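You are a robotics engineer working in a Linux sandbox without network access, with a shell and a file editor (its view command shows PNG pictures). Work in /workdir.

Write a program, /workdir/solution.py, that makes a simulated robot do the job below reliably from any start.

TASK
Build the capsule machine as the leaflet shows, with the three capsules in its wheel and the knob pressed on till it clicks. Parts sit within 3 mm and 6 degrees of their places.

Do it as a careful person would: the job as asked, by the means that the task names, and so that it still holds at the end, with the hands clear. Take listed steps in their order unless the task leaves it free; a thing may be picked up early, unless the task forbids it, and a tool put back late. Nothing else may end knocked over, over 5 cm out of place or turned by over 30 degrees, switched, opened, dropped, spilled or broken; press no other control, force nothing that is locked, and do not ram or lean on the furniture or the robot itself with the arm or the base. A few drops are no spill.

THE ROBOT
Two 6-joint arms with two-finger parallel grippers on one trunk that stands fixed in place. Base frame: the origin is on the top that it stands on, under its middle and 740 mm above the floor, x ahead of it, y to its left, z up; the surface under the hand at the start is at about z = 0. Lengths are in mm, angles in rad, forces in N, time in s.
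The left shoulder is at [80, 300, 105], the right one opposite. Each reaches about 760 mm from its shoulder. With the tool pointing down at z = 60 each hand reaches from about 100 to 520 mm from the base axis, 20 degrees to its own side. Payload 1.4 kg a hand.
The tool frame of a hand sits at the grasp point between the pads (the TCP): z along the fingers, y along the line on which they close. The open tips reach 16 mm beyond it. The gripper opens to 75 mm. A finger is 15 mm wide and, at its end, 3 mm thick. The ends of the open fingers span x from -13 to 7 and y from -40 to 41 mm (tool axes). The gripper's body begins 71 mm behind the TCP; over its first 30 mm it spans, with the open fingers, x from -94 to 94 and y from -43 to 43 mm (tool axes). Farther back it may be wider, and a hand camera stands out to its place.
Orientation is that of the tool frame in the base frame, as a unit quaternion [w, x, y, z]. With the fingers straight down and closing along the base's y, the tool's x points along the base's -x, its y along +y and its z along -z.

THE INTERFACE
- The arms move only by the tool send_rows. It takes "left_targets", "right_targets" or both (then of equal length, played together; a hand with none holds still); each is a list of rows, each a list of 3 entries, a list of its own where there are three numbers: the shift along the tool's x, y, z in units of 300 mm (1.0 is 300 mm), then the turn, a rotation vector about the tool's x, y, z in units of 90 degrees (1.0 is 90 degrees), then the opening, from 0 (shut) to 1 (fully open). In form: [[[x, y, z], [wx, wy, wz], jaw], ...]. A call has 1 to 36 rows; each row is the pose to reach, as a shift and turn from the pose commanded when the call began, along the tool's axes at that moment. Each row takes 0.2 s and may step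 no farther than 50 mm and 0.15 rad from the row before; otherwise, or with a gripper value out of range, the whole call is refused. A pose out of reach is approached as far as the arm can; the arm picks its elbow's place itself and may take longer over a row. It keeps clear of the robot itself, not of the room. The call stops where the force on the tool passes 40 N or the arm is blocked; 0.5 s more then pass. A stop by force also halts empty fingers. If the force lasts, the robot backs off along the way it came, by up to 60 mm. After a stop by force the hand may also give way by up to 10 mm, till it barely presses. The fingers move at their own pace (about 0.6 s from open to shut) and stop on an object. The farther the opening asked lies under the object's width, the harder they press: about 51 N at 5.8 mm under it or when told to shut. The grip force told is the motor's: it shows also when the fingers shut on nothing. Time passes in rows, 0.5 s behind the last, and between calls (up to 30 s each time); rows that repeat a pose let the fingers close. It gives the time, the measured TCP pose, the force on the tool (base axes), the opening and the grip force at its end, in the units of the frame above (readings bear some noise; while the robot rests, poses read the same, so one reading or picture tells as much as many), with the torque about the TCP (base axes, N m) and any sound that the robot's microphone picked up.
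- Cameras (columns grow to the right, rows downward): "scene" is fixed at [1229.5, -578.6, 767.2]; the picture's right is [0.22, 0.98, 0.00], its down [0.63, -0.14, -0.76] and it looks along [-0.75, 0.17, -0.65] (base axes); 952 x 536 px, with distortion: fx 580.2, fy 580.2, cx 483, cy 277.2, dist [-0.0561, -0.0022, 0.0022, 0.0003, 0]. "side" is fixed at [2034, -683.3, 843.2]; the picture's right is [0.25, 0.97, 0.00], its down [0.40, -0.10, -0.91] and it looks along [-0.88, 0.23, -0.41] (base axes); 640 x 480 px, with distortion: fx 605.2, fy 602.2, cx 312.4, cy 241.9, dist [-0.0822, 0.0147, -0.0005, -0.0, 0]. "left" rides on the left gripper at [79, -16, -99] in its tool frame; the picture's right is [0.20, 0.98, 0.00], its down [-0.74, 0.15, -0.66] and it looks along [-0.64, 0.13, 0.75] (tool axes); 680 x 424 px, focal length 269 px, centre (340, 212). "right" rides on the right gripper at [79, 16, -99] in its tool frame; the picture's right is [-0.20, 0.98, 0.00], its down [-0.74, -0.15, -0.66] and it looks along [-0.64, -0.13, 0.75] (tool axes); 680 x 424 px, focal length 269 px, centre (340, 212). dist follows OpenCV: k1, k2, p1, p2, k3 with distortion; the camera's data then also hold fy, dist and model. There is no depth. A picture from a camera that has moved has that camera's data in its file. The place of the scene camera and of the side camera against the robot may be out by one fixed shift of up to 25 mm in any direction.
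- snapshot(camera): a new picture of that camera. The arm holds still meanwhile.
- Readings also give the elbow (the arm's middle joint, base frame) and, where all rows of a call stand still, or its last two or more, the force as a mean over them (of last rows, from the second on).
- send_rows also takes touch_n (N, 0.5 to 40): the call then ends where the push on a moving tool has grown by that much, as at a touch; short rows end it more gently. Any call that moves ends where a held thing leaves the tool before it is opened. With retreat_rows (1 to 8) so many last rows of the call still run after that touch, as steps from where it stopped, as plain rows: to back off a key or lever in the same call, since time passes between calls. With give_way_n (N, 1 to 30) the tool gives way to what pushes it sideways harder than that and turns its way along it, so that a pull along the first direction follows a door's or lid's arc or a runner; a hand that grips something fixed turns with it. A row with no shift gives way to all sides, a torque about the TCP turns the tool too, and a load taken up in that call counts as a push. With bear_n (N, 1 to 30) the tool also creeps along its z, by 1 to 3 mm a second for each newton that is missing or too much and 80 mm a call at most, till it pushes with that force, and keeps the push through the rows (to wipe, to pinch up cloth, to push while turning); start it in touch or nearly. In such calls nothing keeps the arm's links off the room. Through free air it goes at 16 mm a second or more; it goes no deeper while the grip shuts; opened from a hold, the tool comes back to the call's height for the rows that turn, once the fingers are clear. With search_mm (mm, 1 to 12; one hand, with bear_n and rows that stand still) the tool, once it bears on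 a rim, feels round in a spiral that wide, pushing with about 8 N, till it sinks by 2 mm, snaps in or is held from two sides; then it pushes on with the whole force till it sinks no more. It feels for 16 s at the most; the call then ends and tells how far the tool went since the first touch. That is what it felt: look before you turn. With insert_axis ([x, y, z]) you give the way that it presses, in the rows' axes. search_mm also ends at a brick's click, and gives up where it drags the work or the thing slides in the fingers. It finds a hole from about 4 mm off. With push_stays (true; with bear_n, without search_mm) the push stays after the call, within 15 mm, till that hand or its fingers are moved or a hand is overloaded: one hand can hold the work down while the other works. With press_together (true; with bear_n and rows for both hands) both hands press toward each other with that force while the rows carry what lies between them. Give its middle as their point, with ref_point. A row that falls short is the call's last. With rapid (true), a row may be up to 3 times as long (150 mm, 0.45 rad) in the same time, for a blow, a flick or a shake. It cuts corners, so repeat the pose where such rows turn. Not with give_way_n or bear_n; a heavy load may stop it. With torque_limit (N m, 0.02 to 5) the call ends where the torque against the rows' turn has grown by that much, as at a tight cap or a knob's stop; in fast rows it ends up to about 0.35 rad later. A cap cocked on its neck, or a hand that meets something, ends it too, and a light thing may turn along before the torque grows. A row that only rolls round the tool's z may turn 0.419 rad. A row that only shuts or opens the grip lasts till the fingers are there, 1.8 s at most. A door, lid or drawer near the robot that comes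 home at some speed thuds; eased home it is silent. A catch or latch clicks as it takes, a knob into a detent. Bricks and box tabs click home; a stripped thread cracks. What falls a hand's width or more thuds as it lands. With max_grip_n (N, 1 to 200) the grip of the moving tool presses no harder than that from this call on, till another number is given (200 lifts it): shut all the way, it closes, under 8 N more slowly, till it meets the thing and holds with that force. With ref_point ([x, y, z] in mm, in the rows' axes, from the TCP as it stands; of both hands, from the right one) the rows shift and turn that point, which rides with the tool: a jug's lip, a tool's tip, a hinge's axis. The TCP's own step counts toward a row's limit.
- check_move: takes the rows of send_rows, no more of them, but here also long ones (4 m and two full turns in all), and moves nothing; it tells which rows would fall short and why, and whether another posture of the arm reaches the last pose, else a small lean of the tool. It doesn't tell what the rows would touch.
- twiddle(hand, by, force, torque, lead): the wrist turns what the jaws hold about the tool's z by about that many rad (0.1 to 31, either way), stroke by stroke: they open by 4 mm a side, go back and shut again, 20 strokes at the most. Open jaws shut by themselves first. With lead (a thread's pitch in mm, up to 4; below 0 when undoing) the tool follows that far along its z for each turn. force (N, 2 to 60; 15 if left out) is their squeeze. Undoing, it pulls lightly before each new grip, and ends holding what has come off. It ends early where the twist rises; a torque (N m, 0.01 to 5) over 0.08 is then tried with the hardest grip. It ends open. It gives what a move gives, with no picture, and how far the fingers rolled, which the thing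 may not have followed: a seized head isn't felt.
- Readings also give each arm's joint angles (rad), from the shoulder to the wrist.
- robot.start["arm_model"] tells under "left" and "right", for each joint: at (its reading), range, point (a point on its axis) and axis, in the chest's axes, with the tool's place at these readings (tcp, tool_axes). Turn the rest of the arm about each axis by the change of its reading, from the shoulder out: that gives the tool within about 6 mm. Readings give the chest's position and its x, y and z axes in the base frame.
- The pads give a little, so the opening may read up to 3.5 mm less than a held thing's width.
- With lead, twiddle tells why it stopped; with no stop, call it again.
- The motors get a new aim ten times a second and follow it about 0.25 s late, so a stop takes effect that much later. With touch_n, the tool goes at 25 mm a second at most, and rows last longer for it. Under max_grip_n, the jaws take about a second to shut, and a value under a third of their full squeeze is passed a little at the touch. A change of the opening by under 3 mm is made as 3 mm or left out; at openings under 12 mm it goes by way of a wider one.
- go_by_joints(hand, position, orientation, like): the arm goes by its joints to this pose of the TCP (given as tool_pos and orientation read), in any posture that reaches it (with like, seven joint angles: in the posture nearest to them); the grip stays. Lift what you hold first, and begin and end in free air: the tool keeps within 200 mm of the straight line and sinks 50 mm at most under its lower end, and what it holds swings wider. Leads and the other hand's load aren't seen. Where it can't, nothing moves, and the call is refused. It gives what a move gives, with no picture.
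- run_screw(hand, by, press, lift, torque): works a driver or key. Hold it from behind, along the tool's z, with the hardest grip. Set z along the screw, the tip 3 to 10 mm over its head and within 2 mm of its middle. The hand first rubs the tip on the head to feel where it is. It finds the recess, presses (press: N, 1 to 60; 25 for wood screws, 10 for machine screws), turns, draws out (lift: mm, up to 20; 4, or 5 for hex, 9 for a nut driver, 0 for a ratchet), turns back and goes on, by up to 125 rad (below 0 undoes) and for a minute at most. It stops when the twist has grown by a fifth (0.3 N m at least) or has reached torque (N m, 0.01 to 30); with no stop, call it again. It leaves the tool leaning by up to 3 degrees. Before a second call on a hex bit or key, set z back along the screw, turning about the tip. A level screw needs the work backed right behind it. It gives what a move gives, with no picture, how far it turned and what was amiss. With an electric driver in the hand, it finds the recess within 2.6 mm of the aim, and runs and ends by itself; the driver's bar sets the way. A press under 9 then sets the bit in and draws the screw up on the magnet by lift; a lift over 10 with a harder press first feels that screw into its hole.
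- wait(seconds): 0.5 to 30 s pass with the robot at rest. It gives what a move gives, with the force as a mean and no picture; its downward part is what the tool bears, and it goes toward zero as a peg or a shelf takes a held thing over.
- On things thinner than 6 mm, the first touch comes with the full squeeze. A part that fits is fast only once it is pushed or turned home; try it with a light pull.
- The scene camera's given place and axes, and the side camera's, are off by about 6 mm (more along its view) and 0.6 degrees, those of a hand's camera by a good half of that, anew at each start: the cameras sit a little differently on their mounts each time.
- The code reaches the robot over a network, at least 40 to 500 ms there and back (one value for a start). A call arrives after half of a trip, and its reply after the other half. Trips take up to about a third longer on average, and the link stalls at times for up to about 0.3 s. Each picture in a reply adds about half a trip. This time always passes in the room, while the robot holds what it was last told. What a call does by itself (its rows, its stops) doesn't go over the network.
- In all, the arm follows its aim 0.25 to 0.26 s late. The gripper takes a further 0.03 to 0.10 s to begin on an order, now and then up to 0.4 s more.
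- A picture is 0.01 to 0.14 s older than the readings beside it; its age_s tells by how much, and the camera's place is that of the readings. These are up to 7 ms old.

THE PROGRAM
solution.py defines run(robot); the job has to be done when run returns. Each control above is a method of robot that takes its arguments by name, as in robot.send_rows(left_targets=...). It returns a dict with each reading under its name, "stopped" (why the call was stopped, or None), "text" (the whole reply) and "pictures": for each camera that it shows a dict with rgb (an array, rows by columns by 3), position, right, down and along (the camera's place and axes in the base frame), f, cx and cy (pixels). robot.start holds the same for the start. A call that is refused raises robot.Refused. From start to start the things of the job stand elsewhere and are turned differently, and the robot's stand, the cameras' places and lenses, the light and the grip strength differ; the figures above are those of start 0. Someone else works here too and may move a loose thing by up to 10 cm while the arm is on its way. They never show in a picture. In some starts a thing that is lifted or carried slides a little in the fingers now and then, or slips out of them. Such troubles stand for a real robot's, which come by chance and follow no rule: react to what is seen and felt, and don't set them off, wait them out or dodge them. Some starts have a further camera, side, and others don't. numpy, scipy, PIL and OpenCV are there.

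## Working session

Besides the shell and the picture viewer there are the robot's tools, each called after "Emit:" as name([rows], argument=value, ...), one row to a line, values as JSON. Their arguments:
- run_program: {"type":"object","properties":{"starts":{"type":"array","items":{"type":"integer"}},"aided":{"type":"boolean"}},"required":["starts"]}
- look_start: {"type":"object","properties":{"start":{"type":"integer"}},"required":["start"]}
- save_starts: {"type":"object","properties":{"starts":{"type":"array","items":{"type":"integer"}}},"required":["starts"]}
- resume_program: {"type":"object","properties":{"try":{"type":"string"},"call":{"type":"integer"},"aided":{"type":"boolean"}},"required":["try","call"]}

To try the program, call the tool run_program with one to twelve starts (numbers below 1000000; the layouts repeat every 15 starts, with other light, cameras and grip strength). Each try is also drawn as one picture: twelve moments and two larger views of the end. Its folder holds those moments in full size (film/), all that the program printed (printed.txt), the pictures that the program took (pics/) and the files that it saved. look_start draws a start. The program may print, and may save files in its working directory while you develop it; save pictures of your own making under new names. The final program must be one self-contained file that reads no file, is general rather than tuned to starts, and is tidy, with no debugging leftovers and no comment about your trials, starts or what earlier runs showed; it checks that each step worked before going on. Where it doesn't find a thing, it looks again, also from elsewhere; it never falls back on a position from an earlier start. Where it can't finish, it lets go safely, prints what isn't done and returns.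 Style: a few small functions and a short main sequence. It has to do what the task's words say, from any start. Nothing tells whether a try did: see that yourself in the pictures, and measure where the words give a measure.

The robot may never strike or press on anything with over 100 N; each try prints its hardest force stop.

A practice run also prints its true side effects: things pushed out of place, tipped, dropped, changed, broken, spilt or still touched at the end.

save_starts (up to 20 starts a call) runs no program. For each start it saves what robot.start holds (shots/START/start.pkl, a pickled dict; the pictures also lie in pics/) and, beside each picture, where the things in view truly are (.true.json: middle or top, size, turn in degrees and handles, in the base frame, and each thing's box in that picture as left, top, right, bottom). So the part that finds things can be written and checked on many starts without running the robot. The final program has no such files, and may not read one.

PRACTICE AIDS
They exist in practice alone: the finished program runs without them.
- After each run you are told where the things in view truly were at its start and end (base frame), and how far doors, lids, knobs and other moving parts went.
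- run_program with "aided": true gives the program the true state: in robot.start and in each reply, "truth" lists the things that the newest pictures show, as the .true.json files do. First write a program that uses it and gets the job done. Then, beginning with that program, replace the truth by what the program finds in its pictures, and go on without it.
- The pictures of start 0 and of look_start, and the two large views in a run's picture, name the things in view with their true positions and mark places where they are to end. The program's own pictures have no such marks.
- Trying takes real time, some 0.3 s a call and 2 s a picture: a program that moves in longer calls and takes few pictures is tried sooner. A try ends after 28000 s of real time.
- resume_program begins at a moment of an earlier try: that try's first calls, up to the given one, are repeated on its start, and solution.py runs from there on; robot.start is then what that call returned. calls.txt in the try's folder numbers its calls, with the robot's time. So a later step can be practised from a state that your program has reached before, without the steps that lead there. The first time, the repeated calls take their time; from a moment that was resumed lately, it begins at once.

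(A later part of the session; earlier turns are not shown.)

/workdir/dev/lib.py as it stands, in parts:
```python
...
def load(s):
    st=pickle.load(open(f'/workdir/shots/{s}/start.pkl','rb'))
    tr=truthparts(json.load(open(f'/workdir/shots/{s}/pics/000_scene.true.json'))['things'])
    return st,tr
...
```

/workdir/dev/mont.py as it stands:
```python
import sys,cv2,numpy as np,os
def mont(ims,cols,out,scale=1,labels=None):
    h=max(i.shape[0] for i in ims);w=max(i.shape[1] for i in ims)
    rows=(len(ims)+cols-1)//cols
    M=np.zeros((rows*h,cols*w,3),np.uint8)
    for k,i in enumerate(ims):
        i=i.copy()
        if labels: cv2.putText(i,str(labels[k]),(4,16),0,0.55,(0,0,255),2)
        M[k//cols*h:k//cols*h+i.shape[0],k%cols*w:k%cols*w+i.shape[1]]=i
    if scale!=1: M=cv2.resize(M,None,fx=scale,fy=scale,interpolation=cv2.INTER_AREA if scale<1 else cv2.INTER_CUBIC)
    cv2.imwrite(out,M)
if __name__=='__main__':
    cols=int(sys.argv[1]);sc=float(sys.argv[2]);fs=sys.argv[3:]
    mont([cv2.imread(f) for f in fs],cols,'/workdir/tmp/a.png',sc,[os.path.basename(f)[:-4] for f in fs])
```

```bash
cd /workdir; cat dev/lib.py dev/ed.py dev/t1.py; cat solution.py | head -120
```

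```text
import glob,os,pickle,json,sys,time
os.environ.setdefault('OPENBLAS_NUM_THREADS','1')
for _f in sorted(glob.glob('/workdir/dev/src/*.py')): exec(compile(open(_f).read(),_f,'exec'))
sys.path.insert(0,'/workdir/dev')
from mont import mont
np.set_printoptions(precision=2,suppress=True,linewidth=170)
NAME={'machine housing':'housing','capsule ramp':'ramp','catch cup':'cup','deck plate':'deck','dosing wheel':'wheel','prize capsule':'capsule','grooved post':'post','window pane':'pane'}
def truthparts(tr):
    P=[]
    for t in tr:
        n=NAME.get(t['name'],t['name']);T=about(Z,t['yaw']*DEG,[*t['centre'][:2],t['foot_top_z'][0]])
        if n=='housing': T=T@pose((0,30,0))
        P.append([n,T])
    return P
def overlay(rgb,view,scene,sc=2,only=None):
    im=cv2.resize((255*(rgb[...,::-1]/255.)**.8).astype(np.uint8),None,fx=sc,fy=sc,interpolation=cv2.INTER_CUBIC)
    for i,b in enumerate(scene):
        if only is not None and i not in only: continue
        p,_,_=view.outline([b],scene[:i]+scene[i+1:],1500)
        for x,y in (view.project(p)+.5)*sc-.5: cv2.circle(im,(int(round(x)),int(round(y))),1 if sc>=2 else 0,(255,0,255) if b[0].colour not in('purple','red') else (0,255,0),-1)
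    return im
def load(s):
    st=pickle.load(open(f'/workdir/shots/{s}/start.pkl','rb'))
    tr=truthparts(json.load(open(f'/workdir/shots/{s}/pics/000_scene.true.json'))['things'])
    return st,tr
def errs(sc,tr):
    B=[b for b in sc.known() if b.kind in('housing','deck','wheel')]
    A=np.array([b.world[:2,3] for b in B]);Tt=np.array([[T for n,T in tr if n==b.kind][0][:2,3] for b in B])
    a,b=A-A.mean(0),Tt-Tt.mean(0);ang=np.arctan2((a[:,0]*b[:,1]-a[:,1]*b[:,0]).sum(),(a*b).sum())
    G=pose([*Tt.mean(0),0])@about(Z,ang)@pose([*-A.mean(0),0]);o={}
    for b in sc.known():
        c=[twist(inv(T)@G@b.world) for n,T in tr if n==b.kind]
        if c:
            e=min(c,key=lambda e:norm(e[:2]));p=PERIOD.get(b.kind,360)
            o[b]=(norm(e[:2]),(e[5]/DEG+p/2)%p-p/2 if p else 0)
    return o,G
def truescene(s):
    st,tr=load(s);sc=Scene(st);v=sc.new_view('scene',st['pictures']['scene'])
    used=[]
    for n,T in tr:
        b=[b for b in sc.all(n) if not b.known][0];b.rest(T,.3,.3)
    for k in('deck','wheel','housing','ramp','cup')*2: sc.fit(v,sc.all(k)[0])
    return st,tr,sc,v
def sub(f,a,b,n=1):
    import glob
    f=glob.glob('/workdir/dev/src/%s_*.py'%f)[0] if len(f)==1 else f
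    s=open(f).read();assert a in s,(f,a);open(f,'w').write(s.replace(a,b,n))
exec(open('/workdir/dev/lib.py').read())
if __name__=='__main__':
  ims=[]
  for s in sys.argv[1:]:
    st,tr=load(s);t0=time.time()
    sc=Scene(st);v=sc.new_view('scene',st['pictures']['scene']);miss=[]
    for b in sc.bodies:
        if b.kind in('pane','mast'): continue
        if not sc.find(b,[v]): miss.append(b.kind)
    o,G=errs(sc,tr)
    print(s,'%.1fs'%(time.time()-t0),'miss',miss,' '.join('%s %.0f/%.0f q%.2f'%(b.kind[:4],*o.get(b,(0,0)),sc.match(v,b).quality) for b in sc.known()))
    ims.append(overlay(st['pictures']['scene']['rgb'],v,[(b.shape,b.seen_from(v.frame)) for b in sc.known()]+v.hands,1))
  mont(ims[:4],2,'/workdir/tmp/a.png')
import numpy as np
from scipy.spatial.transform import Rotation

np.set_printoptions(precision=2, suppress=True, linewidth=160)
def rx(a): c,s=np.cos(a),np.sin(a); return np.array([[1,0,0],[0,c,-s],[0,s,c]])
def ry(a): c,s=np.cos(a),np.sin(a); return np.array([[c,0,s],[0,1,0],[-s,0,c]])
def rz(a): c,s=np.cos(a),np.sin(a); return np.array([[c,-s,0],[s,c,0],[0,0,1]])
def pose(R=np.eye(3),p=(0,0,0)):
    T=np.eye(4);T[:3,:3]=R;T[:3,3]=p;return T
inv=np.linalg.inv
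BASE={'right':np.array([60.,-300,105]),'left':np.array([60.,300,105])}
LO=np.array([-2.583,-1.536,0.035,-1.536,-1.536,-2.059]);HI=np.array([2.583,2.059,3.054,1.536,1.536,2.059])
FORE=np.hypot(60,245);BEND=np.arctan2(60,245)
def fk(q,hand='right'):
    a=q[1]+q[2]+q[3]
    R1=rz(q[0]);R=R1@ry(a)@rx(q[4])@rz(q[5])
    w=np.array([20.,0,0])+ry(q[1])@[0,0,264]+ry(q[1]+q[2])@[-60,0,245]+ry(a)@[0,0,74]
    return pose(R,BASE[hand]+R1@w+R@[44,0,166.2])
def ik(T,hand='right'):
    R=T[:3,:3];w=T[:3,3]-R@[44,0,166.2]-BASE[hand]
    q0=np.arctan2(w[1],w[0]);M=rz(-q0)@R
    b=-np.arcsin(M[1,2]);a=np.arctan2(M[0,2],M[2,2])%(2*np.pi);c=np.arctan2(M[1,0],M[1,1])
    r=np.hypot(w[0],w[1])-20-74*np.sin(a);z=w[2]-74*np.cos(a)
    ce=(r*r+z*z-264**2-FORE**2)/(2*264*FORE)
    if abs(ce)>1: return None
    e=np.arccos(ce);q1=np.arctan2(r,z)-np.arctan2(FORE*np.sin(e),264+FORE*ce)
    q=np.array([q0,q1,e+BEND,a-q1-e-BEND,b,c])
    return q if (q>=LO).all() and (q<=HI).all() else None
def joints(r,hand):
    j=r[hand+'_joint angles'];s=1 if hand=='right' else -1
    return np.array([s*j[0],j[1],j[3],j[4],s*(j[5]-np.pi/2),s*j[6]])
def seven(q,hand):
    s=1 if hand=='right' else -1
    return [float(v) for v in (s*q[0],q[1],0,q[2],q[3],s*q[4]+np.pi/2,s*q[5])]
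def measured(r,hand):
    return pose(Rotation.from_quat(r[hand+'_orientation'],scalar_first=True).as_matrix(),r[hand+'_tool_pos'])
def rotvec(R): return Rotation.from_matrix(R).as_rotvec()
def row(A,B,jaw):
    D=inv(A)@B
    return [(D[:3,3]/300).tolist(),(rotvec(D[:3,:3])/(np.pi/2)).tolist(),float(jaw)]
def gj(robot,hand,T):
    q=ik(T,hand)
    return robot.go_by_joints(hand=hand,position=T[:3,3].tolist(),orientation=Rotation.from_matrix(T[:3,:3]).as_quat(scalar_first=True).tolist(),like=seven(q,hand))
def tool(p,tilt=0,roll=0,side=0,hand='right'):
    h=np.arctan2(p[1]-BASE[hand][1],p[0]-60)
    return pose(rz(h)@ry(np.radians(180-tilt))@rx(np.radians(side))@rz(np.radians(roll)),p)
def fkv(Q,hand='right'):
    def R_(ax,a):
        c,s=np.cos(a),np.sin(a);M=np.zeros((len(a),3,3));i,j=[(1,2),(2,0),(0,1)][ax]
        M[:,ax,ax]=1;M[:,i,i]=c;M[:,j,j]=c;M[:,j,i]=s;M[:,i,j]=-s;return M
    a=Q[:,1]+Q[:,2]+Q[:,3];R1=R_(2,Q[:,0]);Ra=R1@R_(1,a);R=Ra@R_(0,Q[:,4])@R_(2,Q[:,5])
    el=BASE[hand]+R1@[20.,0,0]+R1@R_(1,Q[:,1])@[0,0,264.]
    wr=el+R1@R_(1,Q[:,1]+Q[:,2])@[-60.,0,245]
    w=wr+Ra@[0,0,74.]
    return R,w+R@[44,0,166.2],el,wr,w,Ra
CAMP={'right':np.array([79.8,14.8,-99]),'left':np.array([78.5,-15.9,-98.5])}
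def camR(hand):
    s=1 if hand=='right' else -1
    r=np.array([-.202*s,.979,.001]);a=np.array([-.643,-.133*s,.754]);a/=np.linalg.norm(a);r-=a*(r@a);r/=np.linalg.norm(r)
    return np.array([r,np.cross(a,r),a]).T
HP=np.array([[0,y,z] for y in(-40,40) for z in (14,-10,-35)]+[[x,y,-62] for x in(5,-45,-90) for y in(-55,0,55)]+[[80,15,-99],[80,-15,-99],[20,0,-115],[-44,0,-110]],float)
def clear(Q,hand,boxes):
    R,p,el,wr,w,Ra=fkv(Q,hand)
    P=np.concatenate([p[:,None]+HP@R.transpose(0,2,1),np.stack([el,wr,(el+wr)/2,w,w+Ra@[-75.,0,0]],1)],1)
    rad=np.r_[np.full(len(HP),10.),40,40,35,35,38]
    d=(P[...,2]-rad).min(1)
    for T,h in boxes:
        L=np.abs((P-T[:3,3])@T[:3,:3])-h
        d=np.minimum(d,(np.linalg.norm(np.maximum(L,0),axis=2)-rad).min(1))
    return d
def findview(hand,target,eye,boxes,margin=20,pix=(340,105),seed=0):
    rng=np.random.default_rng(seed)
    Q=rng.uniform(LO+.08,HI-.08,(60000,6))
    for it in range(14):
        R,p,*_=fkv(Q,hand);c=p+R@CAMP[hand];v=np.einsum('nij,ni->nj',R@camR(hand),target-c)
        u=v[:,:2]/np.maximum(v[:,2:],1)*269+[340,212]
        cost=np.linalg.norm(c-eye,axis=1)+np.minimum(np.hypot((u[:,0]-pix[0])*.3,u[:,1]-pix[1]),1000)*.5+10*np.abs(Q[:,4])
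        k=np.argsort(cost)[:3000];Q=Q[k];cost=cost[k]+20*np.maximum(0,margin-clear(Q,hand,boxes))
        k=np.argsort(cost)[:100];Q=Q[k]
        best=Q[0],cost[k[0]]
        Q=np.clip(np.vstack([Q,np.repeat(Q,60,0)+rng.normal(0,.25*.75**it,(6000,6))]),LO+.08,HI-.08)
        Q[:,2]=np.maximum(Q[:,2],.35)
    return best
def tboxes(truth):
    B=[(pose(rz(np.radians(t['yaw'])),t['centre']),np.array(t['size'])/2) for t in truth]
    B.append((pose(p=(-60,0,400)),np.array([50,50,400.])))
    B.append((pose(rz(np.radians(-45)),(330,-640,120)),np.array([190,70,120.])))
    return B
def path(q0,q1,hand,boxes,margin=12,seed=0):
    def ok(a,b): return clear(np.linspace(a,b,40)[2:-1],hand,boxes).min()>margin
    if ok(q0,q1): return [q1]
    rng=np.random.default_rng(seed)
    for s in np.linspace(.1,1,3000):
        m=np.clip((q0+q1)/2+rng.normal(0,s,6),LO+.1,HI-.1);m[2]=max(m[2],.4)
        if ok(q0,m) and ok(m,q1): return [m,q1]
def runq(robot,hand,q0,qs,jaw=1):
    r=None
    for q1 in qs:
        n=int(np.ceil(max(np.abs(q1-q0).sum()/.13,2)))
        Ts=[fk(q,hand) for q in np.linspace(q0,q1,n+1)]
        while max(np.linalg.norm(a[:3,3]-b[:3,3]) for a,b in zip(Ts,Ts[1:]))>45:
            n+=2;Ts=[fk(q,hand) for q in np.linspace(q0,q1,n+1)]
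        for i in range(0,n,36):
            r=robot.send_rows(**{hand+'_targets':[row(Ts[i],T,jaw) for T in Ts[i+1:i+37]]})
            if r['stopped']: print('STOP',r['stopped'])
        q0=q1
    return r
import pickle,time,os
def run(robot):
    t0=time.time();log=[];h='left'
    T=tool([400,300,220],30,hand=h);r=gj(robot,h,T);C=[ik(T,h)]
    def cmd(qs,tag,jaw=1,**k):
        A=fk(C[0],h);r=robot.send_rows(left_targets=[row(A,fk(q,h),jaw) for q in qs],**k);C[0]=qs[-1]
        r.pop('truth',None);log.append((tag,qs[-1],r));
        if r['stopped']: print(tag,r['stopped'])
        return joints(r,h)
    rng=np.random.default_rng(0);d=np.radians([.27,.6,.9,1,.7,.6])
    for p,tl,ro,si in(([400,300,200],30,20,10),([340,360,150],20,-50,-15)):
        T=tool(p,tl,ro,si,h);q0=ik(T,h);runq(robot,h,C[0],[q0]);C[0]=q0
        for i in range(5):
```

View /workdir/start0/pics/000_scene.png

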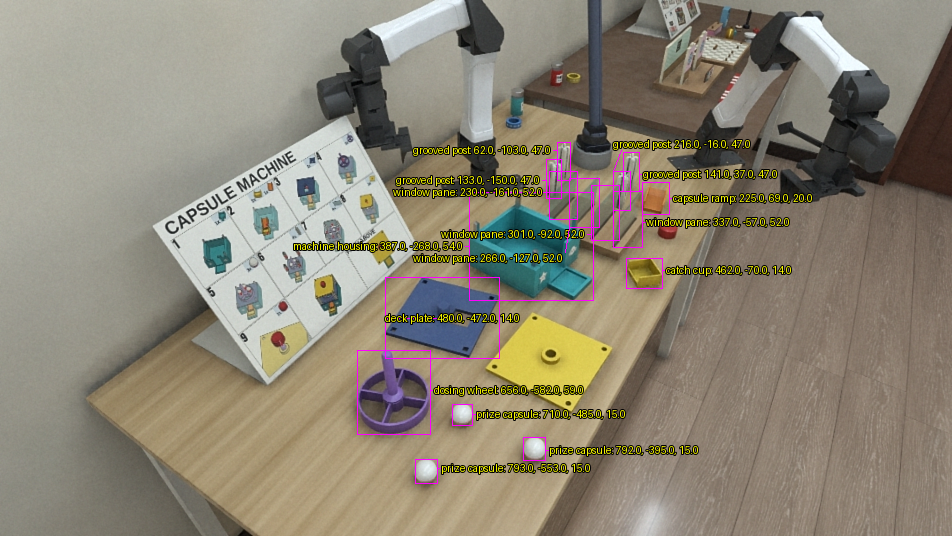

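```bash
cd /workdir; cat dev/mont.py; cat dev/models.py | head -60; ls runs/*; python - <<'E'
import pickle
L=pickle.load(open('runs/004_start9/log.pkl','rb'))
print(L[0][3].keys()); print(L[0][3]['text']); print({k:v for k,v in L[0][4].items() if k!='rgb'})
st=pickle.load(open('shots/9/start.pkl','rb')); print(st.keys())
E
```

```text
import sys,cv2,numpy as np,os
def mont(ims,cols,out,scale=1,labels=None):
    h=max(i.shape[0] for i in ims);w=max(i.shape[1] for i in ims)
    rows=(len(ims)+cols-1)//cols
    M=np.zeros((rows*h,cols*w,3),np.uint8)
    for k,i in enumerate(ims):
        i=i.copy()
        if labels: cv2.putText(i,str(labels[k]),(4,16),0,0.55,(0,0,255),2)
        M[k//cols*h:k//cols*h+i.shape[0],k%cols*w:k%cols*w+i.shape[1]]=i
    if scale!=1: M=cv2.resize(M,None,fx=scale,fy=scale,interpolation=cv2.INTER_AREA if scale<1 else cv2.INTER_CUBIC)
    cv2.imwrite(out,M)
if __name__=='__main__':
    cols=int(sys.argv[1]);sc=float(sys.argv[2]);fs=sys.argv[3:]
    mont([cv2.imread(f) for f in fs],cols,'/workdir/tmp/a.png',sc,[os.path.basename(f)[:-4] for f in fs])
from geo import *
CORN=[(-1,-1),(1,-1),(1,1),(-1,1)]
DIM=dict(
 housing=dict(H=72,sw=18,bw=7,fw=7,fl=4,op=27,peg=4,pc=68,pt=2,pz=103,tx=32,ti=28,th=9,ty0=-135,ty1=-84,ty2=-79,tf=4,rx=11,ry0=-33,ry1=-27,rz=11,top=108),
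 deck=dict(t=6,h=5,pc=68,r=10,r2=9,zc=26,hx=19,hy0=-53,hy1=-15),
 lid=dict(t=6,h=4.5,pc=68,r=16,ri=9,z=16),
 wheel=dict(R=55.5,Ri=52,h=20,sp=1.5,hs=20,hub=16,hh=28,sr=7.5,s2=6,sz=114),
 cup=dict(w=3,fl=3,low=9,lw=3),
 ramp=dict(w=3,z0=10,z1=26,zk=17,yk=-12,h0=26,h1=40),
 post=dict(g=2.7,gd=4.5,h=82,fz=77,fg=4.5,r=3.5,r2=2.2,pz=91),
 knob=dict(r=18,h=20,r2=16.5,z=18),
 capsule=dict(r=16,z=15),
 pane=dict(t=2),
 finger=dict(x0=6,x1=-6,z0=15,t0=2.5,x2=8.5,z2=-12,t2=8,x3=13,z3=-56,t3=20,x4=14.5,z4=-68,b2=-25,b3=-55,bz=-56))
def build(name,d):
    class _: pass
    p=_();p.__dict__.update(d)
    if name=='housing':
        S=[box(-79,79,-79,79,0,p.fl),box(-79,79,79-p.bw,79,0,p.H),box(-p.rx,p.rx,p.ry0,p.ry1,0,p.rz),box(-p.tx,p.tx,-139,p.ty2,0,p.th)]
        for s in(-1,1): S+=[box(s*79,s*(79-p.sw),-79,79,0,p.H),box(s*79,s*p.op,-79,-79+p.fw,0,p.H)]
        return S,[box(-p.ti,p.ti,p.ty0,p.ty1,p.tf,20)]
    if name=='pegs': return [square([(p.peg,p.H),(p.peg,p.pz),(p.pt,p.top)],a*p.pc,b*p.pc) for a,b in CORN],[]
    if name=='deck':
        return [box(-79,79,-79,79,0,p.t),lathe([(p.r,0),(p.r,p.zc),(p.r2,28)])],[square([(p.h,-1),(p.h,p.t+.01)],a*p.pc,b*p.pc) for a,b in CORN]+[box(-p.hx,p.hx,p.hy0,p.hy1,-1,p.t+.01)]
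    if name=='lid':
        return [box(-79,79,-79,79,0,p.t),lathe([(p.r,p.t),(p.r,p.z)])],[lathe([(p.h,-1),(p.h,p.t+.01)],a*p.pc,b*p.pc,16) for a,b in CORN]+[lathe([(p.ri,-1),(p.ri,p.z+.01)])]
    if name=='wheel':
        S=[]
        n=40
        for k in range(n):
            S.append(np.array([[r*np.cos(a),r*np.sin(a),z] for r in(p.R,p.Ri) for a in(k*2*np.pi/n,(k+1)*2*np.pi/n) for z in(0,p.h)]))
        return S+[turned(box(0,p.Ri+1,-p.sp,p.sp,0,p.hs),k+.5) for k in range(4)]+[lathe([(p.hub,0),(p.hub,p.hh)]),lathe([(p.sr,p.hh),(p.sr,p.sz),(p.s2,118)],n=24)],[]
    if name=='cup':
        return [box(-27,27,-24,24,0,p.fl),box(-27,27,-24,-24+p.w,0,28),box(-27,27,24-p.lw,24,0,p.low)]+[box(s*27,s*(27-p.w),-24,24,0,28) for s in(-1,1)],[]
    if name=='ramp':
        ext=lambda x0,x1,yz:np.array([[x,y,z] for x in(x0,x1) for y,z in yz],float)
        return [ext(-22,22,[(-34,0),(-34,p.z0),(p.yk,p.zk),(p.yk,0)]),ext(-22,22,[(34,0),(34,p.z1),(p.yk,p.zk),(p.yk,0)])]+[ext(s*22,s*(22-p.w),[(-34,0),(-34,p.h0),(34,p.h1),(34,0)]) for s in(-1,1)],[]
    if name=='post':
        c=np.array([[x,y,z] for g,z in((p.g,0),(p.g,p.fz),(p.fg,p.h)) for x in(g,11) for y in(g,11)],float)
        return [turned(c,k) for k in range(4)]+[square([(11-p.gd,0),(11-p.gd,p.h)]),lathe([(p.r,p.h),(p.r,p.pz),(p.r2,94)],n=16)],[]
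    if name=='knob': return [lathe([(p.r,0),(p.r,p.z),(p.r2,p.h)])],[]
    if name=='capsule': return [lathe([(p.r*np.sin(a),p.z-p.r*np.cos(a)) for a in np.linspace(.36,np.pi-.1,13)],n=24)],[]
    if name=='pane': return [box(-61,61,-p.t,p.t,0,83)],[]
    if name=='finger':
        L=[(p.x0,p.x1,p.z0,p.t0),(p.x2,p.b2,p.z2,p.t2),(p.x3,p.b3,p.z3,p.t3),(p.x4,-94,p.z4,p.t3)]
        return [np.array([[x,y,z] for x0,x1,z,t in L[i:i+2] for x in(x0,x1) for y in(0,t)],float) for i in range(3)],[]
COL=dict(housing='teal',pegs=None,deck='blue',lid='yellow',wheel='purple',cup='yellow',ramp='orange',post='white',knob='red',capsule=None,pane=None,finger='dark')
def dims(n): return DIM['housing' if n=='pegs' else n]
def shape(n): return Shape(*build(n,dims(n)),colour=COL[n],step=1.5)
runs/002_start1:
pics

runs/003_start9:
calls.txt
film
film.png
log.pkl
pics
printed.txt
solution.py

runs/004_start9:
calls.txt
film
film.png
log.pkl
pics
printed.txt
solution.py

runs/005_start9:
calls.txt
film
film.png
log.pkl
pics
printed.txt
solution.py

runs/006_start0:
calls.txt
film
film.png
pics
printed.txt
solution.py

runs/006_start1:
calls.txt
film
film.png
pics
printed.txt
solution.py

runs/006_start2:
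calls.txt
film
film.png
pics
printed.txt
solution.py

runs/006_start4:
calls.txt
film
film.png
pics
printed.txt
solution.py

runs/007_start0:
calls.txt
film
film.png
log.pkl
pics
printed.txt
solution.py

runs/007_start1:
calls.txt
film
film.png
log.pkl
pics
printed.txt
solution.py

runs/007_start2:
calls.txt
film
film.png
log.pkl
pics
printed.txt
solution.py

runs/007_start4:
calls.txt
film
film.png
log.pkl
pics
printed.txt
solution.py

runs/007_start5:
calls.txt
film
film.png
log.pkl
pics
printed.txt
solution.py

runs/007_start6:
calls.txt
film
film.png
log.pkl
pics
printed.txt
solution.py

runs/007_start7:
calls.txt
film
film.png
log.pkl
pics
printed.txt
solution.py

runs/007_start8:
calls.txt
film
film.png
log.pkl
pics
printed.txt
solution.py
dict_keys(['stopped', 'text', 'clock', 'left_tool_pos', 'left_orientation', 'left_ft_force', 'left_wrist_torque', 'left_opening', 'left_finger_force', 'left_joint angles', 'left_elbow', 'right_tool_pos', 'right_orientation', 'right_ft_force', 'right_wrist_torque', 'right_opening', 'right_finger_force', 'right_joint angles', 'right_elbow', "right joints allow a turn about the tool's z of", 'chest position', 'chest axes', 'truth', 'pictures'])
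clock: 11.0
left_tool_pos: [339.6, 296.5, 180.5]
left_orientation: [0.178, -0.002, 0.984, -0.005]
left_ft_force: [1.0, -0.5, 2.0]
left_wrist_torque: [-0.06, 0.01, 0.0]
left_opening: 75.1
left_finger_force: 0.0
left_joint angles: [0.007, -0.113, 0.0, 1.71, 1.187, 1.564, 0.014]
left_elbow: [50.0, 300.0, 367.0]
right_tool_pos: [250.0, -331.0, 154.4]
right_orientation: [-0.017, 0.941, 0.298, 0.158]
right_ft_force: [1.2, -0.4, 0.5]
right_wrist_torque: [-0.04, 0.05, 0.06]
right_opening: 75.1
right_finger_force: 0.1
right_joint angles: [-0.616, -0.592, 0.0, 2.213, 1.353, 1.299, 1.937]
right_elbow: [-44.1, -226.0, 324.0]
right joints allow a turn about the tool's z of: [0.0, -4.538]
chest position: [0.1, -0.0, 105.2]
chest axes: [[1.0, 0.0, 0.0], [0.0, 1.0, 0.0], [0.0, 0.0, 1.0]]
{'position': array([ 292. , -312.5,  273.9]), 'right': array([ 0.3901, -0.9208, -0.0088]), 'down': array([-0.8482, -0.3631,  0.3856]), 'along': array([-0.3583, -0.1431, -0.9226]), 'f': 268.9, 'cx': 340.0, 'cy': 212.0, 'age_s': 0.034}
dict_keys(['stopped', 'text', 'clock', 'left_tool_pos', 'left_orientation', 'left_ft_force', 'left_wrist_torque', 'left_opening', 'left_finger_force', 'left_joint angles', 'left_elbow', 'right_tool_pos', 'right_orientation', 'right_ft_force', 'right_wrist_torque', 'right_opening', 'right_finger_force', 'right_joint angles', 'right_elbow', 'chest position', 'chest axes', 'pictures', 'arm_model'])
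```

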